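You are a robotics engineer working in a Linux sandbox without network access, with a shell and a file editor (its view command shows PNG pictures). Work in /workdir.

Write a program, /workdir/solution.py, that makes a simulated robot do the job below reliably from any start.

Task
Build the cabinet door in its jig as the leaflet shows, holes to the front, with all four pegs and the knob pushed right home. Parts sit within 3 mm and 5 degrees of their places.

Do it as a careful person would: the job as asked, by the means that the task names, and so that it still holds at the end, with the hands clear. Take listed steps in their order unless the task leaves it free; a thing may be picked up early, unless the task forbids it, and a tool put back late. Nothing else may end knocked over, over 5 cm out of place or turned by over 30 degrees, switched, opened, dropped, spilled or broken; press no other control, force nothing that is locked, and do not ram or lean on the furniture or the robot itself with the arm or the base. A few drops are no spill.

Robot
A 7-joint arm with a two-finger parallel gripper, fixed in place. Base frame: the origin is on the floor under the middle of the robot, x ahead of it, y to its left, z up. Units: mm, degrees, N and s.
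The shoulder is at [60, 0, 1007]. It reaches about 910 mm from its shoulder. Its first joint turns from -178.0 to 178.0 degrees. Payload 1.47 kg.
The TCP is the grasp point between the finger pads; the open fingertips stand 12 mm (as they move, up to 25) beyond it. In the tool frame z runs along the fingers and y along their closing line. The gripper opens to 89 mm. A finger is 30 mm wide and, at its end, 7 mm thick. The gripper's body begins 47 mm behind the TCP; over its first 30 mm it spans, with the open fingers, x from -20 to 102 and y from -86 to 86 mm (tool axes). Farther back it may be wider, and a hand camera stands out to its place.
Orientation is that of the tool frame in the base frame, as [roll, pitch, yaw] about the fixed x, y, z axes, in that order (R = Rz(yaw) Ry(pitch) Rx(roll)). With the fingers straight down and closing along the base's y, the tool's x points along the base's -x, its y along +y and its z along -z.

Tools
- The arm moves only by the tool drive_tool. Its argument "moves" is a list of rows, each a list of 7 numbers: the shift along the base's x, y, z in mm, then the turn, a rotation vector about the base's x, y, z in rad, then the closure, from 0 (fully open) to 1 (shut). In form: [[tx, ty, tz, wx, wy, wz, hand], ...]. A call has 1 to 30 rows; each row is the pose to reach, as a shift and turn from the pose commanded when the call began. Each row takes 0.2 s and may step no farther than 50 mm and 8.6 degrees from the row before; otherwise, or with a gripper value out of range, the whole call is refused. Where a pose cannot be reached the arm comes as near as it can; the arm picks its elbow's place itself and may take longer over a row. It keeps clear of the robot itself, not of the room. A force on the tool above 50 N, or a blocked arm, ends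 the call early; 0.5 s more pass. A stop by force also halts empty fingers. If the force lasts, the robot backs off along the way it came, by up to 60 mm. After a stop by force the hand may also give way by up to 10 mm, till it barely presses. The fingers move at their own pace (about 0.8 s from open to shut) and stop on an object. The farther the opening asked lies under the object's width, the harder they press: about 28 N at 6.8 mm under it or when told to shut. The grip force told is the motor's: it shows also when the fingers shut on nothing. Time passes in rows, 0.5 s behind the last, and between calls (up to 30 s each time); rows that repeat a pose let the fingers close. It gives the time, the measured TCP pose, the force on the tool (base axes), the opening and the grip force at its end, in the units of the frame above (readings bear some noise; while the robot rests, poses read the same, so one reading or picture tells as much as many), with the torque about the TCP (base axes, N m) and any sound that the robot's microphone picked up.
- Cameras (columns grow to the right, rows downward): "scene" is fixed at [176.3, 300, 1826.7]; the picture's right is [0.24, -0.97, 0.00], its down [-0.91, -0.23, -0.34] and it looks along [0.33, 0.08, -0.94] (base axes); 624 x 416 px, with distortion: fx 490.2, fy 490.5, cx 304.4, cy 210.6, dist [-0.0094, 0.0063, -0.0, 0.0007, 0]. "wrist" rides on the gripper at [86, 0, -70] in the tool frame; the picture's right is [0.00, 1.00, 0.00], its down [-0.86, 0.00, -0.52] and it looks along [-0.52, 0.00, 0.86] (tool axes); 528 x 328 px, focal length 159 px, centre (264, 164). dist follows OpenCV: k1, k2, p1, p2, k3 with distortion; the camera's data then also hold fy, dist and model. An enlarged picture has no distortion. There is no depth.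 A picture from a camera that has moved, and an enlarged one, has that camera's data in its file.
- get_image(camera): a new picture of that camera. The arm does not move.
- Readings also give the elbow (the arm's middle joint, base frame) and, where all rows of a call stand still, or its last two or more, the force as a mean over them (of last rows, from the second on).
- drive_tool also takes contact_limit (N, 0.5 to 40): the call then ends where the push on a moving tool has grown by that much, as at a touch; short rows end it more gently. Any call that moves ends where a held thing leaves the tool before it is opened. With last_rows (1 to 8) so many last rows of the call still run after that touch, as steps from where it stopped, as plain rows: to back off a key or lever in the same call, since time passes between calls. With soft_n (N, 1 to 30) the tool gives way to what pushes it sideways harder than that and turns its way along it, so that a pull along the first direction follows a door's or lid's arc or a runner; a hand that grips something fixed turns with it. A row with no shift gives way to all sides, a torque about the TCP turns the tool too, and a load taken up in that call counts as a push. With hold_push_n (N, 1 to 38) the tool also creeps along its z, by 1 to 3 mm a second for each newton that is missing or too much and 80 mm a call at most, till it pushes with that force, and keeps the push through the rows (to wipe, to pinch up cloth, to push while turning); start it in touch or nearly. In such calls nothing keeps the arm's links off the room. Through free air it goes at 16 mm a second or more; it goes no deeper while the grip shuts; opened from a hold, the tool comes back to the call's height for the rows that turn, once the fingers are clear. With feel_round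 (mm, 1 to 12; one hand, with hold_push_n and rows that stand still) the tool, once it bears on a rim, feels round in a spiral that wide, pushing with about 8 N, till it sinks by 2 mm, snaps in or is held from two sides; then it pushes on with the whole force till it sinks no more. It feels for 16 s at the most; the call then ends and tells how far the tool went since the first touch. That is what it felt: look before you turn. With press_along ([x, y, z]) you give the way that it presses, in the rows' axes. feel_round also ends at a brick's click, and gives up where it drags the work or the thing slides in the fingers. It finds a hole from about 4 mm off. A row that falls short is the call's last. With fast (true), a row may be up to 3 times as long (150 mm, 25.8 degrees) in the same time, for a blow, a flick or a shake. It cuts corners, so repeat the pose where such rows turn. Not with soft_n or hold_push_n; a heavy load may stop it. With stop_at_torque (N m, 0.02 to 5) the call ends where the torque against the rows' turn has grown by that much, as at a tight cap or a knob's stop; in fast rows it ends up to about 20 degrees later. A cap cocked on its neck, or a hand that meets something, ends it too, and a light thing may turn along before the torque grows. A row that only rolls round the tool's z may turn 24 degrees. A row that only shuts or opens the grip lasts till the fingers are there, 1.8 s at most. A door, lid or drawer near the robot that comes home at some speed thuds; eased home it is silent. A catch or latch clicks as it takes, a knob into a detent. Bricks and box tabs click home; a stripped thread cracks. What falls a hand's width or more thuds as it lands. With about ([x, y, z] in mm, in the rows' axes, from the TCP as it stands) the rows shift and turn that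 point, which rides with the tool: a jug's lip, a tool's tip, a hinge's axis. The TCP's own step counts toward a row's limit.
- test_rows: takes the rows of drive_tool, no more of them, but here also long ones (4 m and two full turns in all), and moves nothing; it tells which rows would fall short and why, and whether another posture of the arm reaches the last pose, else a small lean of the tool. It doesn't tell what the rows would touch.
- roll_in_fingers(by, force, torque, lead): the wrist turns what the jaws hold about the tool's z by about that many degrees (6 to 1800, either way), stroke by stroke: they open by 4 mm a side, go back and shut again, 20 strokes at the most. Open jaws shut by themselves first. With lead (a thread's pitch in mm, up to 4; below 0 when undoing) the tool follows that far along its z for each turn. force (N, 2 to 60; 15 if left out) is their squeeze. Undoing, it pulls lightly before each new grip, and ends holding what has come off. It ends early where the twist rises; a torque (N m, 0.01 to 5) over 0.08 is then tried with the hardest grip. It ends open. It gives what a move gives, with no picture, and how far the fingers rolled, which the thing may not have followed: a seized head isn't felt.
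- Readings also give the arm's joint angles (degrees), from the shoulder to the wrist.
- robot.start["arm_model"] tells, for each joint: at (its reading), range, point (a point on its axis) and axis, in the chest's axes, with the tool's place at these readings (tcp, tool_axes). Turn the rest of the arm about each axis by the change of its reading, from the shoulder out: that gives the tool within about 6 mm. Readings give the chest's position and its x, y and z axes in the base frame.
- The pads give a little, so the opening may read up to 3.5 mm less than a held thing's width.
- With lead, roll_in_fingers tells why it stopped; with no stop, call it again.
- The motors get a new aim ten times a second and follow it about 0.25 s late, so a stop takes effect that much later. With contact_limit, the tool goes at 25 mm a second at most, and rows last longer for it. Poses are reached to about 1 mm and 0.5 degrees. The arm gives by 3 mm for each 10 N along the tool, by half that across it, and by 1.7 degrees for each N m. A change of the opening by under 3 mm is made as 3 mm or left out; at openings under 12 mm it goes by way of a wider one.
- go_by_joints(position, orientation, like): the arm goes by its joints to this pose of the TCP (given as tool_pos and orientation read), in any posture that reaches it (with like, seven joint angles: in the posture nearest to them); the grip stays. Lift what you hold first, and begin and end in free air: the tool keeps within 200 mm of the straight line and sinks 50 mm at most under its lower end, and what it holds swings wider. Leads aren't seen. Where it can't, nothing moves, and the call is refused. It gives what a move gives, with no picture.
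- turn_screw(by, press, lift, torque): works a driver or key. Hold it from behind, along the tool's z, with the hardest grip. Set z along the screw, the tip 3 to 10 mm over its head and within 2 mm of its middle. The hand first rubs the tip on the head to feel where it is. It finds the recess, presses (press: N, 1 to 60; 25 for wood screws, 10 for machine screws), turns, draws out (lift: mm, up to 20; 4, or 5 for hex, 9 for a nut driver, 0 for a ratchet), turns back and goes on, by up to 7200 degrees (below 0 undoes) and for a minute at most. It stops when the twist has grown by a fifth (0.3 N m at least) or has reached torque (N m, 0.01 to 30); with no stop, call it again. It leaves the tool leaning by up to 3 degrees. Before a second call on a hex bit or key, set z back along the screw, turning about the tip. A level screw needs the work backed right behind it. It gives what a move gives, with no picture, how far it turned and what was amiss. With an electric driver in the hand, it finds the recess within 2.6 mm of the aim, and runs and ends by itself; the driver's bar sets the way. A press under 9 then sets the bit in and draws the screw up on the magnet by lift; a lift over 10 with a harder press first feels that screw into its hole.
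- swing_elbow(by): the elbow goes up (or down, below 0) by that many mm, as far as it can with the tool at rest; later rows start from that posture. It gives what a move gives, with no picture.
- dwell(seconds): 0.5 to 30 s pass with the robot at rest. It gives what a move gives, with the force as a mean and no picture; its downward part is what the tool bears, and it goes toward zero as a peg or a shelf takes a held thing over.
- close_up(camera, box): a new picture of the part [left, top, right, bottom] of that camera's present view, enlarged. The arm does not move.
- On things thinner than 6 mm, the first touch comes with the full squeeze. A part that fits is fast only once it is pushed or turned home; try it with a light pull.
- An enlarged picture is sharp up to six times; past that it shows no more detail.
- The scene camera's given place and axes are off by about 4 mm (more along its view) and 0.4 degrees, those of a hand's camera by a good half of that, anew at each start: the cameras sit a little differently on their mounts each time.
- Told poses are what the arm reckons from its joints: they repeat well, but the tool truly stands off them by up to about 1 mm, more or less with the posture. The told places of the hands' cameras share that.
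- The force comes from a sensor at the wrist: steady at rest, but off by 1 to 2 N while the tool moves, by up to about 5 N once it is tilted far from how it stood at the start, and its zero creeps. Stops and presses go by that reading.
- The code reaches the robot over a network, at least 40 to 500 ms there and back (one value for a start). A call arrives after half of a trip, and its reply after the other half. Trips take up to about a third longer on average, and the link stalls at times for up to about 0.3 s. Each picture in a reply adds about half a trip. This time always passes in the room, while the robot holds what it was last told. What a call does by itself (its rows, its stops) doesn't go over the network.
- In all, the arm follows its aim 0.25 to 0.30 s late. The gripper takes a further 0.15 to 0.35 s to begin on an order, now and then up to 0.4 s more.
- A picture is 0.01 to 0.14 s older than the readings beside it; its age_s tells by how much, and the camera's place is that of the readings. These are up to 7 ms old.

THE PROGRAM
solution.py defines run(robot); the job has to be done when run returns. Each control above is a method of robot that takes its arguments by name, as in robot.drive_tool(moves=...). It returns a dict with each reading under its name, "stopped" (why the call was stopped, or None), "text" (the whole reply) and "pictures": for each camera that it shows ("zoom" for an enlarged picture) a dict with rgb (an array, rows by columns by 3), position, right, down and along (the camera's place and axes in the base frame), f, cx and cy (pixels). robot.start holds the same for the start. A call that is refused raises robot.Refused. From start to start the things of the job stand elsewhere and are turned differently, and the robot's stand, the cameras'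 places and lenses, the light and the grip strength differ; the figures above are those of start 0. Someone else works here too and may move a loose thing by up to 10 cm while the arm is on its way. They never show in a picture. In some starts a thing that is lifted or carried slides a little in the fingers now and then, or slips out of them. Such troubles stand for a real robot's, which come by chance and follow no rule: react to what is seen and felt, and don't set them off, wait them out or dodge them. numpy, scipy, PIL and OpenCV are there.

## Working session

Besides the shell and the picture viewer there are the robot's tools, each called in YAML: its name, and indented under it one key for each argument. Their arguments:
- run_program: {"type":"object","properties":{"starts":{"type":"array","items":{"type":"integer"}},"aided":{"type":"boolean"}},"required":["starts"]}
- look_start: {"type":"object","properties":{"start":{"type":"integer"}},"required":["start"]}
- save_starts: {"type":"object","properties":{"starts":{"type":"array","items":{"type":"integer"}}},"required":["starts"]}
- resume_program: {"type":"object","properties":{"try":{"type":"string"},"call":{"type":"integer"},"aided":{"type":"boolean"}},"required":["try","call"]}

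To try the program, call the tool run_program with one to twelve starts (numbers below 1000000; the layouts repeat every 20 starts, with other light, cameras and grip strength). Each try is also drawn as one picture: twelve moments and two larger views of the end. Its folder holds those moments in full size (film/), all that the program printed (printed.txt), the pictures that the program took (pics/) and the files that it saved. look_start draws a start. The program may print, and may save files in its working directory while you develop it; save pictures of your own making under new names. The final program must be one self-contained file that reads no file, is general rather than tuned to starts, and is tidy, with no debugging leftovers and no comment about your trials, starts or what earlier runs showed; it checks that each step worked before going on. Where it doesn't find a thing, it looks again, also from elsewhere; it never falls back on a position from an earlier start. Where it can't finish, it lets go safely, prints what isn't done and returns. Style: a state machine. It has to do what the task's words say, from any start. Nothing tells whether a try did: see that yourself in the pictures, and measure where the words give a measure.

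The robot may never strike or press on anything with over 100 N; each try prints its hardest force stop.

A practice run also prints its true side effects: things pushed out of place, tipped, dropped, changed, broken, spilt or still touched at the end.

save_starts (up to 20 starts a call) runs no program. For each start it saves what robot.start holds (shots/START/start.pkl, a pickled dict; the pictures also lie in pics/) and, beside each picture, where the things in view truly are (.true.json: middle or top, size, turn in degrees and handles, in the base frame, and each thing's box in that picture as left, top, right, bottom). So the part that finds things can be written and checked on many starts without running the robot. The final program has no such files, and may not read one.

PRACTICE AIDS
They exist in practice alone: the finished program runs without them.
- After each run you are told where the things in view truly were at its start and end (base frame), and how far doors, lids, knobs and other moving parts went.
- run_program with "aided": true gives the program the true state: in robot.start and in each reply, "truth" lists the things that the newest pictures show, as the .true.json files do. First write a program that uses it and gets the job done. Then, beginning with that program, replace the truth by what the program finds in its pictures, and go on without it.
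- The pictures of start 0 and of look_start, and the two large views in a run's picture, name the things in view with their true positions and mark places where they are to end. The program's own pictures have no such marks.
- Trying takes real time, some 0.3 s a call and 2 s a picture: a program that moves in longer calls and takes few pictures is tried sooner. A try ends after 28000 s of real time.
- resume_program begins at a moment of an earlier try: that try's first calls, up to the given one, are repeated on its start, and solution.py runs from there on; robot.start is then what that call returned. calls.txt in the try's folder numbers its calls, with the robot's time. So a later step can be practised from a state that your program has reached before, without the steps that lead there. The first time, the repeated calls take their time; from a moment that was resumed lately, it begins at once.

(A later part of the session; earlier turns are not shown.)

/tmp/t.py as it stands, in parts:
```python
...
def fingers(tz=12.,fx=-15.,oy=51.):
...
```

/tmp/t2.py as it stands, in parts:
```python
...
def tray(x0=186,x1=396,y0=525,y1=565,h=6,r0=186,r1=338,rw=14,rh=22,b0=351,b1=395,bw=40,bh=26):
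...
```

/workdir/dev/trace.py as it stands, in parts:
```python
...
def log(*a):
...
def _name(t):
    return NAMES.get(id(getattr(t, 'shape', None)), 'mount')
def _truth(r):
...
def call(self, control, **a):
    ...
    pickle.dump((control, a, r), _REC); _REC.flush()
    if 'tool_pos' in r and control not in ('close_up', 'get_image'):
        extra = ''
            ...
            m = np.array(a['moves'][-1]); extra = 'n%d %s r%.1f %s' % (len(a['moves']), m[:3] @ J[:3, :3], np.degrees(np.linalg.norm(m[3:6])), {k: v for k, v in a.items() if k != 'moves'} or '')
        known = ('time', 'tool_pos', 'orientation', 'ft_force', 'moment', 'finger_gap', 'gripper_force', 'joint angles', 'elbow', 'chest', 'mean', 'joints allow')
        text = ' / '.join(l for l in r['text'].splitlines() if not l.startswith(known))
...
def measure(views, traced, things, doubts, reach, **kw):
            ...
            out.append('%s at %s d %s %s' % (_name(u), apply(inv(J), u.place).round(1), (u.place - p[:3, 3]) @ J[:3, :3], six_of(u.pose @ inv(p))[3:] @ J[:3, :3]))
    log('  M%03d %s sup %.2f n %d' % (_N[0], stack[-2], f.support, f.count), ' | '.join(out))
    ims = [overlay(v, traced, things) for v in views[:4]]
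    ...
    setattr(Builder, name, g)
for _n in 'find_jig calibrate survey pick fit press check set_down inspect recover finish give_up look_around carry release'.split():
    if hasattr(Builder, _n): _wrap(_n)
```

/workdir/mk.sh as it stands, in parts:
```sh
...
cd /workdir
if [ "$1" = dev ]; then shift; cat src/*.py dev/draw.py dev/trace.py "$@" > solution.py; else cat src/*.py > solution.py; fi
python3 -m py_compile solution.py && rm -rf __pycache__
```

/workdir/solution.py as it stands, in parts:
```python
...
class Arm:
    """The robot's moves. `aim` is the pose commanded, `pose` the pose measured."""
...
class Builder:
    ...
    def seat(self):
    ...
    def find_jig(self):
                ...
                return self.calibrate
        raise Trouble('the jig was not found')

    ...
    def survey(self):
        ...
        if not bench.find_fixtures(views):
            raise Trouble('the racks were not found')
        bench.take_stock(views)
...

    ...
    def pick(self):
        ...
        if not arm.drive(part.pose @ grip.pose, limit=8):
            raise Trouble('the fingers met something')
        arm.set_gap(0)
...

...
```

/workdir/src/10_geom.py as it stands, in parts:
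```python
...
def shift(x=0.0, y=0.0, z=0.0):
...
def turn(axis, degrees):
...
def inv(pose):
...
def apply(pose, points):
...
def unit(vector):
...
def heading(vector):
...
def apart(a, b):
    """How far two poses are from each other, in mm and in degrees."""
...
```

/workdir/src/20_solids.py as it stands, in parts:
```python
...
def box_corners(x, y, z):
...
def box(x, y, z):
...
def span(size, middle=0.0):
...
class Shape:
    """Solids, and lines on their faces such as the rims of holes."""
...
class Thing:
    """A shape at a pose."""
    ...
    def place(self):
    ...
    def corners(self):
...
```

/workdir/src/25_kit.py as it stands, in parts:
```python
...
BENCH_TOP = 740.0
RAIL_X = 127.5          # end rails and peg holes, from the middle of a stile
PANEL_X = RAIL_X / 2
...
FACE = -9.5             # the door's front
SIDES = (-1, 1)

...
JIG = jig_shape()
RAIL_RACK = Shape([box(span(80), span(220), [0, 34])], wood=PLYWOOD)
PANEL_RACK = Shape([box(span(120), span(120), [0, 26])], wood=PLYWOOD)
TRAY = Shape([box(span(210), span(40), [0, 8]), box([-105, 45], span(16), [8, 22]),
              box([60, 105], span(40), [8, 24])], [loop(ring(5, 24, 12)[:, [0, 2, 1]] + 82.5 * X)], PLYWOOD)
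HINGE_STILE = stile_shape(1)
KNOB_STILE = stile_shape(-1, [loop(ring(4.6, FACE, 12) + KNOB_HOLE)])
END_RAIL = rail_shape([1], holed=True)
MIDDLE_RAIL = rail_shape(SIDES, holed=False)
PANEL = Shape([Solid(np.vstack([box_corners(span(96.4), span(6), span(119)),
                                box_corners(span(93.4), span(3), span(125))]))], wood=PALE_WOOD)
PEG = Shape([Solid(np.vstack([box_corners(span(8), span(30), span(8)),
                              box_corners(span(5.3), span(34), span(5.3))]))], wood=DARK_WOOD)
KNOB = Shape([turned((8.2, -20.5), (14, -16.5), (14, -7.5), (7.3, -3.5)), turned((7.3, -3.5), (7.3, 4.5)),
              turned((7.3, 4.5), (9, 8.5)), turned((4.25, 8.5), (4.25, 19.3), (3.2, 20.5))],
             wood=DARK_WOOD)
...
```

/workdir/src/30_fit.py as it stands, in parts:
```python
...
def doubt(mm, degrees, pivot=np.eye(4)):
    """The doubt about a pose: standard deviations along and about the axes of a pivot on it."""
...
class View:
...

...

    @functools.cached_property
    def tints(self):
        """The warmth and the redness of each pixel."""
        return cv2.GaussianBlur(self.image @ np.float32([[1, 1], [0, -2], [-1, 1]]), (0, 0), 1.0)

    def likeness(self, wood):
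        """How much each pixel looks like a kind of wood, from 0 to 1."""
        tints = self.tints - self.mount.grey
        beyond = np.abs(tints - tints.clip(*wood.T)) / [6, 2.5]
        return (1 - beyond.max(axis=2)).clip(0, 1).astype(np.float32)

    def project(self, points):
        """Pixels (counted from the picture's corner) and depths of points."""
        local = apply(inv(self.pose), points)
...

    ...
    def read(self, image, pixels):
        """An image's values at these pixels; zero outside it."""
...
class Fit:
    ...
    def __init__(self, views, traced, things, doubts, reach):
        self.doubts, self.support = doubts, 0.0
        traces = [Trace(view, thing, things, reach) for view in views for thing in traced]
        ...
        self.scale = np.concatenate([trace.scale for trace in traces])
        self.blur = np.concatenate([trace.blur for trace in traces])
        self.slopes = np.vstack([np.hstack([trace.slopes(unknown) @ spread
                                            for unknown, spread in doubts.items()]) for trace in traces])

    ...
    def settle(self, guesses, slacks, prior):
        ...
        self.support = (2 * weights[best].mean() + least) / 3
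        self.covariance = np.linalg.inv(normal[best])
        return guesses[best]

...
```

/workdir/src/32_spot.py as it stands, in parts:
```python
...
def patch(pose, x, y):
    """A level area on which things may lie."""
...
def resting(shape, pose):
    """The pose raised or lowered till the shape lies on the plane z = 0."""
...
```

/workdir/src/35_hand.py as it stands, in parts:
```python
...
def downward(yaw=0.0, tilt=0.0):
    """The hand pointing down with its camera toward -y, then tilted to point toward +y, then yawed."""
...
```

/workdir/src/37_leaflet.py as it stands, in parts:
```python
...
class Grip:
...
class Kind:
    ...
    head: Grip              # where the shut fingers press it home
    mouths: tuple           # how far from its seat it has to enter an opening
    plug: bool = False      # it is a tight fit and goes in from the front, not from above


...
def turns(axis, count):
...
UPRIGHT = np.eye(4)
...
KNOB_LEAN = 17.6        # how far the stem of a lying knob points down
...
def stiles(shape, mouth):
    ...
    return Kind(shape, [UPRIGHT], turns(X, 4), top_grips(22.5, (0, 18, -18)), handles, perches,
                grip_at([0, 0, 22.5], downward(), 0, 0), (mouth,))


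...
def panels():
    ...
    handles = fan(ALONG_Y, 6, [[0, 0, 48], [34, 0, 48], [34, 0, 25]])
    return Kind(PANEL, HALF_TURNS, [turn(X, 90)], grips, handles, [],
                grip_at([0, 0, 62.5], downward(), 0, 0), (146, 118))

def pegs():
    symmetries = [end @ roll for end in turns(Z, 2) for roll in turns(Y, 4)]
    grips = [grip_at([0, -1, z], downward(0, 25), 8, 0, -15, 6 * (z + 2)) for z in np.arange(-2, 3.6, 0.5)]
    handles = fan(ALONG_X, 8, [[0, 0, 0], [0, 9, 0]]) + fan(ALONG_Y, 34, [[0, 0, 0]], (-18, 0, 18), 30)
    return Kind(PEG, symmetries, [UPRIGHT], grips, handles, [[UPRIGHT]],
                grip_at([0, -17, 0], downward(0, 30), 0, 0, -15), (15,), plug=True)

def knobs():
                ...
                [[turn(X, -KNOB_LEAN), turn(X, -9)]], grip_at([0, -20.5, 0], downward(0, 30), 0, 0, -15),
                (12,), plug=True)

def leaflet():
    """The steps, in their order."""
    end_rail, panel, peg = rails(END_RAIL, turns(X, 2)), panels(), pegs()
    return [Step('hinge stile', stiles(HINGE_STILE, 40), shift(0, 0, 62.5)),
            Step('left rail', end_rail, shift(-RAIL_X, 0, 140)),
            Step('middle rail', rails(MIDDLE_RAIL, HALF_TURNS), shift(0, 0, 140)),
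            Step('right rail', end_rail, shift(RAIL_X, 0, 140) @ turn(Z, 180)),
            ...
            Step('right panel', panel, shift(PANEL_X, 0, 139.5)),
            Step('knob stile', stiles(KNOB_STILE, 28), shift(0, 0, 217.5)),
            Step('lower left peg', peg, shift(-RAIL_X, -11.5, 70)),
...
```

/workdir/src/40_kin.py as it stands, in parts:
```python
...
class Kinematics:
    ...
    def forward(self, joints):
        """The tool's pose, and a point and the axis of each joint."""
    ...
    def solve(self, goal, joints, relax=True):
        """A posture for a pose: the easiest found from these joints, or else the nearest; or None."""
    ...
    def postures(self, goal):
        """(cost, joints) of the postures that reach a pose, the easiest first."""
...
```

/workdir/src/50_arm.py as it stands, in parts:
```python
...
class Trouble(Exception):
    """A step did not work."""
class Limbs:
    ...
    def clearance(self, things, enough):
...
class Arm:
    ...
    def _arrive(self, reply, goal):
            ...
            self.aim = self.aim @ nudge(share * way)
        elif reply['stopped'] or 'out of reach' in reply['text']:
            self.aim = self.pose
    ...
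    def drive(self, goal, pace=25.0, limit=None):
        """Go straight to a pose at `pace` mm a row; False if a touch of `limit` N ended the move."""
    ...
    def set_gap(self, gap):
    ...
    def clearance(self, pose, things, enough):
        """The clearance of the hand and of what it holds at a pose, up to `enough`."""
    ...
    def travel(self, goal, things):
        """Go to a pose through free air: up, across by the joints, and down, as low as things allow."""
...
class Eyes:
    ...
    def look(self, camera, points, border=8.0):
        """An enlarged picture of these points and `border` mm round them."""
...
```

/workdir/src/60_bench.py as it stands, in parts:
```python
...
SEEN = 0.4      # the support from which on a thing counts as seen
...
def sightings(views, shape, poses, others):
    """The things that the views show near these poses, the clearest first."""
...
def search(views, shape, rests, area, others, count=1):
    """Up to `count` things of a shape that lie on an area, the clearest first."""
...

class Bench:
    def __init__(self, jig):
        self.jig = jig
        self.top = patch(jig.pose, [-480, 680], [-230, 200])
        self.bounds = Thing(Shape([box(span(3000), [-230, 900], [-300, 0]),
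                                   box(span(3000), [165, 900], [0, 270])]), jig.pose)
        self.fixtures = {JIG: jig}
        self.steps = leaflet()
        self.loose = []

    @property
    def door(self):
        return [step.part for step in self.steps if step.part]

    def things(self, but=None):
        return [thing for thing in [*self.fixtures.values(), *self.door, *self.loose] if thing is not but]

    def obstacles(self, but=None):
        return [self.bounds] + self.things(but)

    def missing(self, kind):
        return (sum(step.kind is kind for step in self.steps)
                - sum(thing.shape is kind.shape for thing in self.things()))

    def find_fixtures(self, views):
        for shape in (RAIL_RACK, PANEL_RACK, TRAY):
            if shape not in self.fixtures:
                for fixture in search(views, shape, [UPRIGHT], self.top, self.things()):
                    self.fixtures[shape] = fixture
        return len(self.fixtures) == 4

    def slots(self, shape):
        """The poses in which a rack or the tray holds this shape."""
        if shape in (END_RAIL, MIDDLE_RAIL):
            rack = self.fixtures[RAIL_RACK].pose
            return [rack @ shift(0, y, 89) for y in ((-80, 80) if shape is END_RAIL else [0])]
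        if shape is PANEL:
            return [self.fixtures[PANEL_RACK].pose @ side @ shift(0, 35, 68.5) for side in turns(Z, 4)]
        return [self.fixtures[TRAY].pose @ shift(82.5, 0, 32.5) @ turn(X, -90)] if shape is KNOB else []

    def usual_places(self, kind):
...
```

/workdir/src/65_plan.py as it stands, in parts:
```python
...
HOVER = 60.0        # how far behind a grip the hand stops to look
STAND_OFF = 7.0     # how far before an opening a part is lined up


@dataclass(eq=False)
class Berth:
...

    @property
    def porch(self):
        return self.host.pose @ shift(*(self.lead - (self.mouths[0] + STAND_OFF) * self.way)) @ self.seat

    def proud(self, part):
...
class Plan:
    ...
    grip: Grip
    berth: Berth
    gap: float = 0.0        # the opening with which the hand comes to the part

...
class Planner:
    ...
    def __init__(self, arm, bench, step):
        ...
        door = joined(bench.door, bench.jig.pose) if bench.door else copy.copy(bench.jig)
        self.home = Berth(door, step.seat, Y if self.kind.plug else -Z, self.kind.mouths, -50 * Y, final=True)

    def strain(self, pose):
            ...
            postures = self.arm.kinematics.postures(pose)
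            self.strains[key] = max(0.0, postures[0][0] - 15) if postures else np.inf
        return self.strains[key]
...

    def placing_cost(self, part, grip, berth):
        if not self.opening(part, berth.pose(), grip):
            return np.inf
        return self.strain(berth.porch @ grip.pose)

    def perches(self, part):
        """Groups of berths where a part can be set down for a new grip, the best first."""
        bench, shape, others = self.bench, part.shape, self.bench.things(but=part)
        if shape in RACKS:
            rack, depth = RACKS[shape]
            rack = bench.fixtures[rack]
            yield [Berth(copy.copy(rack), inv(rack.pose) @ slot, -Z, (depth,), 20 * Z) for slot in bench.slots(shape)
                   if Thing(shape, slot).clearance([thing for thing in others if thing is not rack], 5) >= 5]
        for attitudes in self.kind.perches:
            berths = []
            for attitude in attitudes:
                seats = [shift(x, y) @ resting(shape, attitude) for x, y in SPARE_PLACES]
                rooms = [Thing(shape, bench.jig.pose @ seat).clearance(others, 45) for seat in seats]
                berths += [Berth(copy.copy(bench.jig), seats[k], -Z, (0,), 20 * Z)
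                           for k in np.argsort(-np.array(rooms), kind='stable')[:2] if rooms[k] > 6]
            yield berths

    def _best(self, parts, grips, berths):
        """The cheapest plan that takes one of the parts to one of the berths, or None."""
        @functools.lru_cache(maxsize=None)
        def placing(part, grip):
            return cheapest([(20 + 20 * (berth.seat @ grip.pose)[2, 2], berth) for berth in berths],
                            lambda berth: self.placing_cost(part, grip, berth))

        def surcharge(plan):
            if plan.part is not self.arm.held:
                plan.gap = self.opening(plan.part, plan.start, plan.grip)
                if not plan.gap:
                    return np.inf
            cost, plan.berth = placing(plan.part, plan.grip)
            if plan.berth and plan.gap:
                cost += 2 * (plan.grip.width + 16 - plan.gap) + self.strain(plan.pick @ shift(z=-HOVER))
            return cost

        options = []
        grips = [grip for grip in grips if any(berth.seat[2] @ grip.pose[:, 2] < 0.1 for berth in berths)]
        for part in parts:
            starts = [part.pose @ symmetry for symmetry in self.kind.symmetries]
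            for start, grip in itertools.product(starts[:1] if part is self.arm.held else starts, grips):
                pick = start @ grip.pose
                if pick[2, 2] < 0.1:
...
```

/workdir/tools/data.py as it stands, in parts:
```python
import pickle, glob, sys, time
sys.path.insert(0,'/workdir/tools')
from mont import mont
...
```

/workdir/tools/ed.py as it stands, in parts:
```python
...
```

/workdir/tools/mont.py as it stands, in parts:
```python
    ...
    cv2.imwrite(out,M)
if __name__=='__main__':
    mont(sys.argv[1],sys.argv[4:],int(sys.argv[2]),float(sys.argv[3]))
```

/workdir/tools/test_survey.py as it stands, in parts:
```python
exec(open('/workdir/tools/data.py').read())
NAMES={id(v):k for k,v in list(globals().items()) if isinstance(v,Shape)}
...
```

```bash
cd /workdir && python3 - <<'EOF'
import sys; sys.path.insert(0,'/workdir/tools')
from ed import sub
s=open('src/65_plan.py').read()
a=s.index("    def perches(self, part):")
s=s[:a]+'''    def perches(self, part):
        """Groups of berths where a part can be set down for a new grip, the best first."""
        bench, shape, others = self.bench, part.shape, self.bench.things(but=part)
        yield [Berth(copy.copy(rack), inv(rack.pose) @ slot @ yaw, -Z, 28, 20 * Z)
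               for rack, slot in bench.racked.get(shape, []) for yaw in turns(Z, 2)
               if Thing(shape, slot).clearance([thing for thing in others if thing is not rack], 5) >= 5]
        for attitudes in self.kind.perches:
            berths = []
            for attitude in attitudes:
                seats = [shift(x, y) @ resting(shape, attitude) for x, y in SPARE_PLACES]
                rooms = np.array([Thing(shape, bench.jig.pose @ seat).clearance(others, 45) for seat in seats])
                berths += [Berth(copy.copy(bench.jig), seats[k], -Z, 0, 20 * Z)
                           for k in np.argsort(-rooms, kind='stable')[:2] if rooms[k] > 6]
            yield berths

    def _best(self, parts, grips, berths):
        """The cheapest plan that takes one of the parts to one of the berths, or None."""
        @functools.lru_cache(maxsize=None)
        def placing(part, grip):
            return cheapest([(slant_cost(berth.seat @ grip.pose), berth) for berth in berths],
                            lambda berth: self.placing_cost(part, grip, berth))

        def surcharge(plan):
            plan.gap = self.opening(plan.part, plan.start, plan.grip)
            if not plan.gap:
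                return np.inf
            cost, plan.berth = placing(plan.part, plan.grip)
            return cost + 2 * (plan.grip.width + 16 - plan.gap) + self.strain(plan.hover)

        grips = [grip for grip in grips if any(berth.seat[2] @ grip.pose[:, 2] < 0.1 for berth in berths)]
        plans = [Plan(part, part.pose @ symmetry, grip)
                 for part in parts for symmetry in self.kind.symmetries for grip in grips]
        options = [(plan.grip.cost + slant_cost(plan.pick) - 2 * np.sum(plan.pick[:3, :3] * self.arm.pose[:3, :3]), plan)
                   for plan in plans if plan.pick[2, 2] < 0.1]
        return cheapest(options, surcharge)[1]

    def plan(self):
        """Take a part straight to the door if a grip allows it, else to where it can be gripped anew."""
        parts = self.bench.stock(self.kind)
        if plan := self._best(parts, self.kind.grips, [self.home]):
            return plan
        for part in parts:
            for berths in self.perches(part):
                if plan := self._best([part], self.kind.handles, berths):
                    return plan
        raise Trouble(f'there is no way to grip the {self.step.name}')

    def plan_set_down(self):
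        """Put the part in the hand where it can be gripped anew."""
        arm = self.arm
        grips = [Grip(symmetry @ inv(arm.in_hand), arm.gap) for symmetry in self.kind.symmetries]
        for berths in self.perches(arm.held):
            options = [(slant_cost(berth.seat @ grip.pose), Plan(arm.held, arm.pose @ inv(grip.pose), grip, berth))
                       for grip in grips for berth in berths]
            if plan := cheapest(options, lambda plan: self.placing_cost(plan.part, plan.grip, plan.berth, 4))[1]:
                return plan
        raise Trouble(f'there is nowhere to put the {self.step.name}')


'''
s=s.replace('''    mouths: tuple
    lead: np.ndarray        # from where the part is brought before the first mouth''','''    mouth: float            # how far from the seat the part has to enter
    lead: np.ndarray        # from where it is brought before the mouth''').replace("self.mouths[0]","self.mouth").replace("self.kind.mouths","self.kind.mouth")
s=s.replace('''    berth: Berth
    gap''','''    berth: Berth = None
    gap''').replace('''    @property
    def pick(self):
        return self.start @ self.grip.pose
''','''    @functools.cached_property
    def pick(self):
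        return self.start @ self.grip.pose

    @property
    def hover(self):
        return self.pick @ shift(z=-HOVER)


def slant_cost(tool):
    """A hand that points down and closes level is best."""
    return 20 * (1 + tool[2, 2]) + 60 * abs(tool[2, 1])
''').replace('''    def placing_cost(self, part, grip, berth):
        if not self.opening(part, berth.pose(), grip):''','''    def placing_cost(self, part, grip, berth, short=0.0):
        """What it costs to bring a part to within `short` mm of its seat; infinite if the hand can't."""
        if not self.opening(part, berth.pose(short), grip):''').replace('''is lined up
''','''is lined up
SPARE_PLACES = list(itertools.product((0, -30, 30, -100, 100), (-110, -95, -125, -80, -140, -155)))   # before the jig
''')
open('src/65_plan.py','w').write(s)
f='src/37_leaflet.py'
sub(f,"    mouths: tuple           #","    mouth: float            #")
sub(f,"(mouth,))","mouth)"); sub(f,"(28,))","28)"); sub(f,"(146, 118))","146)"); sub(f,"(15,), plug","15, plug"); sub(f,"(12,), plug","12, plug")

s=open('src/60_bench.py').read()
a=s.index("class Bench:")
s=s[:a]+'''class Bench:
    def __init__(self, jig, steps):
        self.jig, self.steps = jig, steps
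        self.top = patch(jig.pose, [-480, 680], [-230, 200])
        self.bounds = Thing(Shape([box(span(3000), [-230, 900], [-300, 0]),
                                   box(span(3000), [165, 900], [0, 270])]), jig.pose)
        self.fixtures = {JIG: jig}
        self.loose = []
        self.racked = {}        # for each shape: (rack, pose) where such parts stood

    @property
    def door(self):
        return [step.part for step in self.steps if step.part]

    def things(self, but=None):
        return [thing for thing in [*self.fixtures.values(), *self.door, *self.loose] if thing is not but]

    def obstacles(self, but=None):
        return [self.bounds] + self.things(but)

    def stock(self, kind):
        return [part for part in self.loose if part.shape is kind.shape]

    def missing(self, kind):
        return sum(step.kind is kind and not step.part for step in self.steps) - len(self.stock(kind))

    def find_fixtures(self, views):
        for shape in (RAIL_RACK, PANEL_RACK, TRAY):
            if shape not in self.fixtures:
                for fixture in search(views, shape, [UPRIGHT], self.top, self.things()):
                    self.fixtures[shape] = fixture
        return len(self.fixtures) == 4

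    def slots(self, shape):
        """The fixture that holds parts of a shape, and the poses in which it may."""
        if shape in (END_RAIL, MIDDLE_RAIL):
            rack, seats = RAIL_RACK, [shift(0, y, 89) for y in ((-80, 80) if shape is END_RAIL else [0])]
        elif shape is PANEL:
            rack, seats = PANEL_RACK, [side @ shift(0, 35, 68.5) for side in turns(Z, 4)]
        else:
            rack, seats = TRAY, [shift(82.5, 0, 32.5) @ turn(X, -90)] if shape is KNOB else []
        return self.fixtures[rack], [self.fixtures[rack].pose @ seat for seat in seats]

    def usual_places(self, kind):
        """(rests, area) for where parts of a kind are laid out."""
        if kind.shape is PEG:
            return [(kind.rests, patch(self.fixtures[TRAY].pose @ shift(z=22), [-110, 50], span(30)))]
        if kind.shape is KNOB:
            return [(kind.rests, self.top)]
        return [([UPRIGHT], self.top)] if kind.shape in (HINGE_STILE, KNOB_STILE) else []

    def add(self, kind, parts, views):
        parts = parts[:self.missing(kind)]
        for part in parts:
            if kind.shape is not KNOB and part.pose[:3, 1] @ self.jig.pose[:3, 1] < 0:
                part.pose = part.pose @ turn(Z, 180)
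            turn_right_way(views, part, self.things())
            self.loose.append(part)
        return parts

    def take_stock(self, views):
        """Add the parts that are missing, as far as the views show them in their usual places."""
        for kind in dict.fromkeys(step.kind for step in self.steps):
            rack, slots = self.slots(kind.shape)
            slots = [slot for slot in slots
                     if self.missing(kind) and Thing(kind.shape, slot).clearance(self.loose, 0) > -2]
            for part in self.add(kind, sightings(views, kind.shape, slots, self.things()), views):
                if not kind.plug:
                    self.racked.setdefault(kind.shape, []).append((rack, part.pose))
            for rests, area in self.usual_places(kind):
                if self.missing(kind):
                    self.add(kind, search(views, kind.shape, rests, area, self.things(), self.missing(kind)), views)

    def confirm(self, views, part):
        """Measure a loose part anew; forget it if it is not there."""
        for seen in sightings(views, part.shape, [part.pose], self.things(but=part)):
            part.pose = seen.pose
            return True
        self.loose.remove(part)
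        return False


'''
open('src/60_bench.py','w').write(s)
sub('src/30_fit.py',"""        self.blur = np.concatenate([trace.blur for trace in traces])
""","""        self.blur = np.concatenate([trace.blur for trace in traces])
        self.foremost = np.concatenate([np.full(trace.count, trace.thing is traced[0]) for trace in traces])
""")
sub('src/30_fit.py',"self.doubts, self.support = doubts, 0.0","self.doubts, self.support, self.share = doubts, 0.0, 0.0")
sub('src/30_fit.py',"""        self.covariance = np.linalg.inv(normal[best])
""","""        self.share = weights[best] @ self.foremost / (self.foremost.sum() + 1)
        self.covariance = np.linalg.inv(normal[best])
""")
EOF
cat > src/70_build.py <<'EOF'
# ---------------------------------------------------------------------------
# The job, as a state machine: each state returns the next one
# ---------------------------------------------------------------------------

class Builder:
    ROUNDS = 10     # how often one step may be taken up anew

    def __init__(self, robot):
        self.arm = Arm(robot)
        self.eyes = Eyes(robot, self.arm)
        self.steps = leaflet()
        self.bench = self.step = self.planner = self.plan = None
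        self.rounds = 0

    def run(self):
        state = self.find_jig
        while state:
            try:
                state = state()
            except Trouble as trouble:
                print(f'{state.__name__}: {trouble}')
                self.rounds += 1
                state = self.recover if self.rounds < self.ROUNDS else self.give_up

    def go(self, pose):
        self.arm.travel(pose, self.bench.obstacles(but=self.arm.held))

    # -- Finding things --

    def find_jig(self):
        arm, eyes = self.arm, self.eyes
        scene = eyes.whole['scene'].pose
        bearing = heading(scene[:3, 3] + scene[:3, 2] * (BENCH_TOP - scene[2, 3]) / scene[2, 2])
        unknown = [Thing(Shape([box(span(3000), span(3000), [0, 270])]), shift(z=BENCH_TOP))]
        for aside in (0, -40, 40, -80, 80):
            area = patch(turn(Z, bearing + aside - 90) @ shift(0, 560, BENCH_TOP), span(1100), span(700))
            arm.travel(area.pose @ shift(0, -20, 330) @ downward(180, -20), unknown)
            view = eyes.look('wrist', area.corners)
            view.mount.grey = np.array([np.percentile(view.tints[..., 0], 30), np.median(view.tints[..., 1])])
            for jig in search([view], JIG, [UPRIGHT], area, []):
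                self.bench = Bench(jig, self.steps)
                return self.calibrate
        raise Trouble('the jig was not found')

    def calibrate(self):
        """Measure the jig, and with it how the wrist camera sits."""
        jig, views = self.bench.jig, []
        jig.pose = shift(*jig.place[:2], BENCH_TOP) @ turn(Z, heading(jig.pose[:3, 0]))
        for station in (shift(0, -50, 170) @ downward(180, -25), shift(0, -20, 150) @ downward(180),
                        shift(-20, 0, 170) @ downward(-90)):
            self.go(jig.pose @ station)
            views += [self.eyes.look('wrist', apply(jig.pose, box_corners(span(170, x), [-40, 45], [0, 80])))
                      for x in (-85, 85)]
        self.arm.drive(shift(z=100) @ self.arm.aim)
        doubts = {jig: doubt([3, 3, 0.7], [0, 0, 0.6]), views[0].mount: doubt([2, 2, 3], 0.3)}
        if measure(views, [jig], [], doubts, 10).support < SEEN:
            raise Trouble('the jig could not be measured')
        self.bench = Bench(jig, self.steps)
        return self.survey

    def survey(self):
        bench = self.bench
        self.go(bench.jig.pose @ shift(40, -120, 300) @ downward(180, -25))
        views = [self.eyes.look('wrist', apply(bench.jig.pose, box_corners(span(460, x), [-230, 70], [0])))
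                 for x in (-230, 60, 350)]
        if not bench.find_fixtures(views):
            raise Trouble('the racks were not found')
        bench.take_stock(views)
        self.go(bench.jig.pose @ shift(330, -140, 300) @ downward(-90))
        view = self.eyes.look('scene', apply(bench.jig.pose, box_corners([-280, 170], [-100, 45], [0, 100])))
        measure([view], bench.things(), bench.things(), {view.mount: doubt([3, 3, 6], 0.35)}, 22)
        return self.choose

    def look_around(self):
        bench, kind = self.bench, self.step.kind
        for station in (shift(0, -120, 310) @ downward(180, -25), shift(-200, -130, 280) @ downward(-75),
                        shift(0, -170, 250) @ downward(0, 0), shift(300, -130, 280) @ downward(75)):
            self.go(bench.jig.pose @ station)
            views = [self.eyes.look('wrist', apply(bench.jig.pose, box_corners(span(360, x), [-230, 100], [0])))
                     for x in (-230, 30, 290)]
            self.eyes.look('scene', apply(bench.jig.pose, box_corners([-300, 400], [-200, 100], [0])))
            bench.take_stock(views)
            if bench.missing(kind):
                bench.add(kind, search(views, kind.shape, kind.rests, bench.top, bench.things()), views)
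        if bench.stock(kind):
            return self.choose
        return self.give_up

    # -- One step of the leaflet --

    def choose(self):
        step = next((step for step in self.steps if not step.part), None)
        self.rounds = self.rounds + 1 if step is self.step else 0
        self.step = step
        if not step:
            return self.inspect
        if self.rounds >= self.ROUNDS:
            return self.give_up
        self.planner = Planner(self.arm, self.bench, step)
        return self.approach if self.bench.stock(step.kind) else self.look_around

    def approach(self):
        """Hover before the part and make sure of where it lies."""
        self.plan = self.planner.plan()
        for _ in range(3):
            self.go(self.plan.hover)
            if not self.bench.confirm([self.eyes.look('wrist', self.plan.part.corners)], self.plan.part):
                return self.look_around
            self.plan = self.planner.plan()
            distance, angle = apart(self.arm.aim, self.plan.hover)
            if distance < 25 and angle < 16:
                return self.grasp
        raise Trouble(f'the {self.step.name} could not be measured')

    def grasp(self):
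        arm, plan = self.arm, self.plan
        arm.set_gap(plan.gap)
        arm.drive(plan.hover)
        if not arm.drive(plan.pick, limit=8):
            raise Trouble('the fingers met something')
        arm.set_gap(0)
        if abs(arm.gap - plan.grip.width) > 2.5:
            raise Trouble(f'the fingers did not close on the {self.step.name} as they should')
        arm.held, arm.in_hand = plan.part, inv(plan.grip.pose)
        arm.drive(shift(z=35) @ arm.aim, 10)
        return self.carry

    def carry(self):
        """Bring the part before its berth, and see how it has kept its place in the fingers."""
        arm, berth = self.arm, self.plan.berth
        self.go(berth.porch @ inv(arm.in_hand))
        self.sight_held(4)
        grip = Grip(inv(arm.in_hand), arm.gap)
        if berth.final and self.planner.placing_cost(arm.held, grip, berth, short=5) == np.inf:
            raise Trouble(f'the {self.step.name} has slid too far in the fingers')
        return self.fit

    def fit(self):
        arm, berth = self.arm, self.plan.berth
        across = np.cross(berth.way, X)
        for attempt, offset in enumerate([0 * X, 1.5 * across, -1.5 * across, 1.5 * X, -1.5 * X]):
            self.align()
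            offset = shift(*(berth.host.pose[:3, :3] @ offset))
            before = offset @ berth.pose(berth.mouth + STAND_OFF) @ inv(arm.in_hand)
            arm.drive(before)
            if self.push(lambda out: offset @ berth.pose(out) @ inv(arm.in_hand), 15 + 2 * attempt):
                return self.release
            arm.drive(before, 8)
        raise Trouble(f'the {self.step.name} does not go in')

    def release(self):
        arm, part, berth = self.arm, self.plan.part, self.plan.berth
        gap = self.planner.opening(part, berth.pose(3), Grip(inv(arm.in_hand), arm.gap))
        arm.held = None
        arm.set_gap(gap or arm.gap + 8)
        part.pose = berth.pose()
        arm.drive(arm.aim @ shift(z=-HOVER), 15)
        return self.check if berth.final else self.choose

    def check(self):
        """See that the part is right home, and press it if it is not."""
        part, berth = self.plan.part, self.plan.berth
        for force in (18, 26, 34, None):
            unsure = doubt(0.4 + 3 * np.abs(berth.way), 0.3)
            if self.sight(part, unsure, 12) < 0.3:
                raise Trouble(f'the {self.step.name} is not in its place')
            if berth.proud(part) < (0.9 if self.step.kind.plug else 2):
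                self.bench.loose.remove(part)
                self.step.part, part.pose = part, self.bench.jig.pose @ self.step.seat
                return self.choose
            if force:
                self.press(force)
        raise Trouble(f'the {self.step.name} does not go right home')

    # -- The ends --

    def inspect(self):
        self.go(self.bench.jig.pose @ shift(0, -140, 200) @ downward(0, 25))
        self.eyes.look('wrist', np.vstack([part.corners for part in self.bench.door]), 15)
        return None

    def recover(self):
        """Get clear after a trouble, and go on from what is known."""
        arm, bench = self.arm, self.bench
        if not self.step:
            return self.find_jig
        if arm.held and arm.gap < 2.5:
            bench.loose.remove(arm.held)
            arm.held = None
        if arm.held:
            self.plan = self.planner.plan_set_down()
            arm.in_hand = inv(self.plan.grip.pose)
            return self.carry
        if arm.closure == 1:
            arm.set_gap(arm.gap + 13)
        if arm.clearance(arm.aim, bench.obstacles(), arm.ROOM) < arm.ROOM:
            arm.drive(arm.aim @ shift(z=-HOVER), limit=20)
        return self.look_around if bench.missing(self.step.kind) else self.choose

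    def give_up(self):
        print('Not done:', ', '.join(step.name for step in self.steps if not step.part))

    # -- Means --

    def sight(self, part, unsure, reach):
        """Measure a part together with the host of its berth; return the share of its edges that was found."""
        bench, berth = self.bench, self.plan.berth
        depths = apply(inv(berth.host.pose), part.corners) @ berth.way
        views = [self.eyes.look('scene', part.corners, 35), self.eyes.look('wrist', part.corners, 20)]
        if np.ptp(depths) > 100:
            views.append(self.eyes.look('wrist', part.corners[depths > depths.max() - 10], 30))
        scene = views[0]
        scene.mount = copy.copy(scene.mount)
        doubts = {part: unsure, berth.host: doubt([0.9, 0.7, 0.6], [0.5, 0.05, 0.15], shift(z=60)),
                  scene.mount: doubt(1.2, 0.1, inv(scene.pose) @ part.pose)}
        others = [thing for thing in bench.things() if thing not in bench.door and thing.shape is not berth.host.shape]
        return measure(views, [part, berth.host], others + [berth.host], doubts, reach).share

    def sight_held(self, spread):
        """Measure the part in the hand, which may have slid by about `spread` mm and degrees; tell how far it did."""
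        arm, part = self.arm, self.arm.held
        expected = arm.pose @ arm.in_hand
        for scale in (spread, 2.5 * spread):
            part.pose = expected
            unsure = doubt([scale, 0.5, scale], [0.3, scale, 0.3], inv(arm.in_hand) @ shift(z=15))
            if self.sight(part, unsure, scale * (2.5 + part.shape.radius / 60)) > 0.35:
                arm.in_hand = inv(arm.pose) @ part.pose
                return np.abs(part.corners - apply(expected, part.shape.corners)).max()
        raise Trouble(f'the {self.step.name} is not seen in the fingers')

    def align(self):
        arm, berth = self.arm, self.plan.berth
        for _ in range(3):
            arrived = arm.drive(berth.pose(berth.mouth + STAND_OFF) @ inv(arm.in_hand), limit=6)
            if self.sight_held(2) < 1.2 and arrived:
                break

    def push(self, tool_at, force):
        """Push the part in the hand into its berth; tell whether it went in."""
        arm, part, berth = self.arm, self.plan.part, self.plan.berth
        arm.drive(tool_at(-3 if berth.mouth else -0.5), limit=6)
        if berth.final and self.step.kind.plug:
            give = DOOR_GIVE * (berth.seat[2, 3] - 70)
            arm.drive(tool_at(-give - force), pace=2, limit=force)
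            return berth.proud(part) + give < berth.mouth - 4.5
        if berth.proud(part) > 2 and berth.mouth:
            arm.drive(tool_at(-10), pace=2, limit=force)
        if berth.proud(part) > 2.5:
            self.sight_held(3)
        return berth.proud(part) < (2.5 if berth.mouth else 5)

    def press(self, force):
        """Press a part home with the shut fingers."""
        arm, berth, head = self.arm, self.plan.berth, self.step.kind.head.pose
        before = berth.pose(berth.proud(self.plan.part) + 8) @ head
        arm.set_gap(0)
        self.go(before @ shift(z=-HOVER))
        arm.drive(before, limit=6)
        arm.drive(berth.pose(-force - 10) @ head, pace=2, limit=force)
        arm.drive(before, 5)
        arm.drive(before @ shift(z=-HOVER), 15)
        arm.set_gap(30)


def run(robot):
    Builder(robot).run()
EOF
python3 - <<'EOF'
import sys; sys.path.insert(0,'/workdir/tools')
from ed import sub
sub('src/25_kit.py',"SIDES = (-1, 1)","DOOR_GIVE = 0.09        # how far the door leans back under a push, for each mm over the lower pegs\nSIDES = (-1, 1)")
sub('dev/trace.py',"'find_jig calibrate survey pick fit press check set_down inspect recover finish give_up look_around carry release'","'find_jig calibrate survey approach grasp fit press check inspect recover finish give_up look_around carry release drag'")
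sub('dev/trace.py',"log('  M%03d %s sup %.2f n %d' % (_N[0], stack[-2], f.support, f.count)","log('  M%03d %s sup %.2f sh %.2f n %d' % (_N[0], stack[-3], f.support, f.share, f.count)")
sub('dev/trace.py',"None)), 'mount')","None)), 'door')")
EOF
cat > tools/fake.py <<'EOF'
# kinematic dry run of planner + travel on the 20 layouts (dev only)
exec(open('/workdir/tools/data.py').read())
NAMES={id(v):k for k,v in list(globals().items()) if isinstance(v,Shape)}
def layout(s):
    T=json.load(open(glob.glob(f'/workdir/shots/{s}/pics/*scene*.true.json')[0]))
    T=T if isinstance(T,list) else T.get('things',T)
    m=[t for t in T if t['name']=='middle rail'][0]; R=turn(Z,m['yaw'])
    J=shift(*(np.array(m['centre'])-apply(R,[-245,-60,89])))@R
    S={'hinge stile':HINGE_STILE,'knob stile':KNOB_STILE,'end rail':END_RAIL,'middle rail':MIDDLE_RAIL,'door panel':PANEL,'square peg':PEG,'wooden knob':KNOB}
    parts=[]
    for t in T:
        if t['name'] in S:
            p=shift(*t['centre'])@turn(Z,t['yaw'])
            if t['name']=='square peg' and abs((inv(J)@p)[1,1])<0.7: p=p@turn(Z,90)
            if t['name']=='wooden knob':
                p=p@(turn(X,-90) if t['tilt']==0 else turn(X,90) if t['tilt']==180 else turn(X,-KNOB_LEAN))
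                if t['tilt']: p=shift(z=740)@resting(KNOB,p)
            parts.append(Thing(S[t['name']],p))
    return J,parts
class Fake:
    class Refused(Exception): pass
    def __init__(self,s):
        self.start=pickle.load(open(f'/workdir/shots/{s}/start.pkl','rb')); self.k=Kinematics(self.start)
        self.j=np.array(self.start['joint angles']); self.p=self.k.forward(self.j)[0]; self.g=88.7; self.b=None; self.n=0
    def reply(self,text=''):
        return {'tool_pos':self.p[:3,3],'orientation':Rotation.from_matrix(self.p[:3,:3]).as_euler('xyz',degrees=True),'joint angles':self.j,'ft_force':[0,0,0],'finger_gap':self.g,'stopped':None,'text':text}
    def drive_tool(self,moves,**k):
        m=np.array(moves[-1]); p=self.p.copy(); p[:3,3]+=m[:3]; p[:3,:3]=Rotation.from_rotvec(m[3:6]).as_matrix()@p[:3,:3]
        j=self.k.solve(p,self.j,relax=False)
        if j is None: return self.reply('out of reach')
        self.p,self.j=p,j; self.g=max(88.8*(1-m[6]),self.b.plan.grip.width if self.b.plan else 0)
        return self.reply()
    def go_by_joints(self,position,orientation,like):
        self.n+=1
        self.p=shift(*position); self.p[:3,:3]=Rotation.from_euler('xyz',orientation,degrees=True).as_matrix(); self.j=np.array(like); return self.reply()
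class Dry(Builder):
    def __init__(self,s,steps=None):
        r=Fake(s); r.b=self; self.r=r
        Builder.__init__(self,r); J,parts=layout(s)
        self.bench=b=Bench(Thing(JIG,J),self.steps); b.loose=parts
        b.fixtures.update({RAIL_RACK:Thing(RAIL_RACK,J@shift(-245,-60)),PANEL_RACK:Thing(PANEL_RACK,J@shift(260,-10)),TRAY:Thing(TRAY,J@shift(290,-140))})
        for p in parts:
            if p.shape in (END_RAIL,MIDDLE_RAIL,PANEL): b.racked.setdefault(p.shape,[]).append((b.slots(p.shape)[0],p.pose))
        self.eyes.look=lambda *a:None; b.confirm=lambda *a:True; self.out=[]
    def sight(self,*a): return 1
    def grasp(self):
        p=self.plan; J=self.bench.jig.pose; t=inv(J)@p.pick; e=p.berth.seat@p.grip.pose
        d=lambda t:'%d/%d%s'%(np.degrees(np.arccos(np.clip(-t[2,2],-1,1)))+.5,heading(t[:3,2]) if t[2,2]>-.99 else heading(t[:3,0]),'^' if t[2,0]>.1 else 'v' if t[2,0]<-.1 else '')
        self.out.append('%s c%.0f g%d %s>%s%s s%.0f,%.0f'%(NAMES[id(p.part.shape)][:3],p.grip.cost,p.gap-p.grip.width,d(t),d(e),'' if p.berth.final else ' PERCH',self.planner.strain(p.hover),self.planner.strain(p.berth.porch@p.grip.pose)))
        return Builder.grasp(self)
if __name__=='__main__':
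    for s in map(int,sys.argv[1:]):
        t=time.time(); b=Dry(s); b.find_jig=b.choose; b.run()
        print(s,'%.0fs'%(time.time()-t),'swings',b.r.n,' | '.join(b.out))
EOF
timeout 500 python3 tools/fake.py 0 1 8
```

```text
fit: a pose is out of reach
fit: a pose is out of reach
fit: a pose is out of reach
fit: a pose is out of reach
fit: a pose is out of reach
Not done: left panel, right panel, knob stile, lower left peg, lower right peg, upper left peg, upper right peg, knob
0 10s swings 24 HIN c0 g16 0/-178>0/-180 s0,0 | END c0 g16 0/180>0/-180 s0,0 | MID c0 g16 0/180>0/0 s0,0 | END c35 g16 36/89^>36/90^ s5,0 | PAN c0 g16 0/0>0/0 s0,0 | PAN c0 g16 0/0>0/0 s0,0 | PAN c0 g16 0/0>0/0 s0,0 | PAN c0 g16 0/0>0/0 s0,0 | PAN c0 g16 0/0>0/0 s0,0
approach: a pose is out of reach
approach: there is no way to grip the knob
approach: there is no way to grip the knob
approach: there is no way to grip the knob
approach: there is no way to grip the knob
approach: there is no way to grip the knob
Not done: knob
1 57s swings 22 HIN c0 g16 0/179>0/-180 s0,0 | END c0 g16 0/180>0/0 s0,0 | MID c0 g16 0/0>0/0 s0,0 | END c0 g16 0/0>0/180 s0,0 | PAN c0 g16 0/180>0/0 s0,0 | PAN c0 g16 0/0>0/0 s0,0 | KNO c0 g16 0/-1>0/0 s0,0 | PEG c15 g16 25/-90v>25/90v s0,4 | PEG c18 g16 25/90v>25/90v s3,8 | PEG c18 g16 25/90v>25/90v s5,22 | PEG c24 g16 25/95v>25/90v s7,0
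8 18s swings 25 HIN c0 g16 0/172>0/-180 s0,0 | END c0 g16 0/180>0/0 s0,0 | MID c0 g16 0/0>0/0 s0,0 | END c0 g16 0/0>0/180 s0,0 | PAN c0 g16 0/180>0/0 s0,0 | PAN c0 g16 0/0>0/0 s0,0 | KNO c0 g16 0/2>0/0 s0,0 | PEG c15 g16 25/-90v>25/90v s0,9 | PEG c15 g16 25/-86v>25/90v s0,9 | PEG c15 g10 25/-94v>25/90v s0,0 | PEG c27 g16 25/89v>25/90v s9,0 | KNO c14 g16 60/-44^>30/90v s8,0
```

```bash
cd /workdir && python3 - <<'EOF'
import sys; sys.path.insert(0,'/workdir/tools')
from ed import sub
f='src/65_plan.py'
sub(f,'''    """A hand that points down and closes level is best."""
    return 20 * (1 + tool[2, 2]) + 60 * abs(tool[2, 1])
''','''    """A hand is best that closes level and points down, or else away from the robot."""
    return 20 * (1 + tool[2, 2]) + 60 * abs(tool[2, 1]) + 20 * max(0, -tool[:2, 2] @ unit(tool[:2, 3]))


def turning_cost(a, b):
    return 2 * (3 - np.sum(a[:3, :3] * b[:3, :3]))
''')
sub(f,"max(0.0, postures[0][0] - 15)","max(0.0, postures[0][0] - 15) / 2")
sub(f,"return self.strain(berth.porch @ grip.pose)","return max(self.strain(pose @ grip.pose) for pose in (berth.porch, berth.pose(berth.mouth + STAND_OFF + 8)))")
sub(f,"slant_cost(berth.seat @ grip.pose)","slant_cost(berth.pose() @ grip.pose)",0)
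sub(f,'''            return cost + 2 * (plan.grip.width + 16 - plan.gap) + self.strain(plan.hover)
''','''            if plan.berth:
                cost += turning_cost(plan.start, plan.berth.pose()) + 2 * (plan.grip.width + 16 - plan.gap)
                cost += max(self.strain(plan.hover), self.strain(plan.pick))
            return cost
''')
sub(f,"- 2 * np.sum(plan.pick[:3, :3] * self.arm.pose[:3, :3]), plan)","+ turning_cost(plan.pick, self.arm.pose), plan)")
sub(f,"-Z, 28, 20 * Z)","-Z, 0 if shape is PEG else 28, 20 * Z)")
sub('src/60_bench.py','''        return len(self.fixtures) == 4
''','''        if tray := self.fixtures.get(TRAY):
            self.racked[PEG] = [(tray, tray.pose @ shift(x, 0, 26)) for x in range(-95, 40, 10)]
        return len(self.fixtures) == 4
''')
sub('src/60_bench.py',"(rack, pose) where such parts stood","(fixture, pose) where it can be put back")
sub('src/37_leaflet.py',"grips, handles, [[UPRIGHT]],","grips, handles, [],")
sub('src/37_leaflet.py',"6 * (z + 2)","3 * (z + 2)")
EOF
cat > /tmp/b.py <<'EOF'
__name__='x'
exec(open('/workdir/tools/fake.py').read())
import traceback
b=Dry(1); B=b.bench
for st in b.steps[:-1]:
    p=B.stock(st.kind)[0]; B.loose.remove(p); st.part=p; p.pose=B.jig.pose@st.seat
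state=b.choose
try:
  while state:
    t=time.time(); n=state.__name__; state=state(); print(n,'%.1f'%(time.time()-t),b.out[-1:],b.arm.joints.round())
except Trouble: traceback.print_exc(); print(inv(B.jig.pose)@b.plan.hover)
EOF
python3 /tmp/b.py
```

```text
choose 0.0 [] [-42. -14.  22. 113.   5.  80. 158.]Traceback (most recent call last):
  File "/tmp/b.py", line 10, in <module>
    t=time.time(); n=state.__name__; state=state(); print(n,'%.1f'%(time.time()-t),b.out[-1:],b.arm.joints.round())
                                           ~~~~~^^
  File "/workdir/src/70_build.py", line 104, in approach
    self.plan = self.planner.plan()
                ~~~~~~~~~~~~~~~~~^^
  File "/workdir/src/65_plan.py", line 154, in plan
    raise Trouble(f'there is no way to grip the {self.step.name}')
x.Trouble: there is no way to grip the knob
Traceback (most recent call last):
  File "/tmp/b.py", line 10, in <module>
    t=time.time(); n=state.__name__; state=state(); print(n,'%.1f'%(time.time()-t),b.out[-1:],b.arm.joints.round())
                                           ~~~~~^^
  File "/workdir/src/70_build.py", line 104, in approach
    self.plan = self.planner.plan()
                ~~~~~~~~~~~~~~~~~^^
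  File "/workdir/src/65_plan.py", line 154, in plan
    raise Trouble(f'there is no way to grip the {self.step.name}')
x.Trouble: there is no way to grip the knob

During handling of the above exception, another exception occurred:

Traceback (most recent call last):
  File "/tmp/b.py", line 11, in <module>
    except Trouble: traceback.print_exc(); print(inv(B.jig.pose)@b.plan.hover)
                                                                 ^^^^^^^^^^^^
AttributeError: 'NoneType' object has no attribute 'hover'
```

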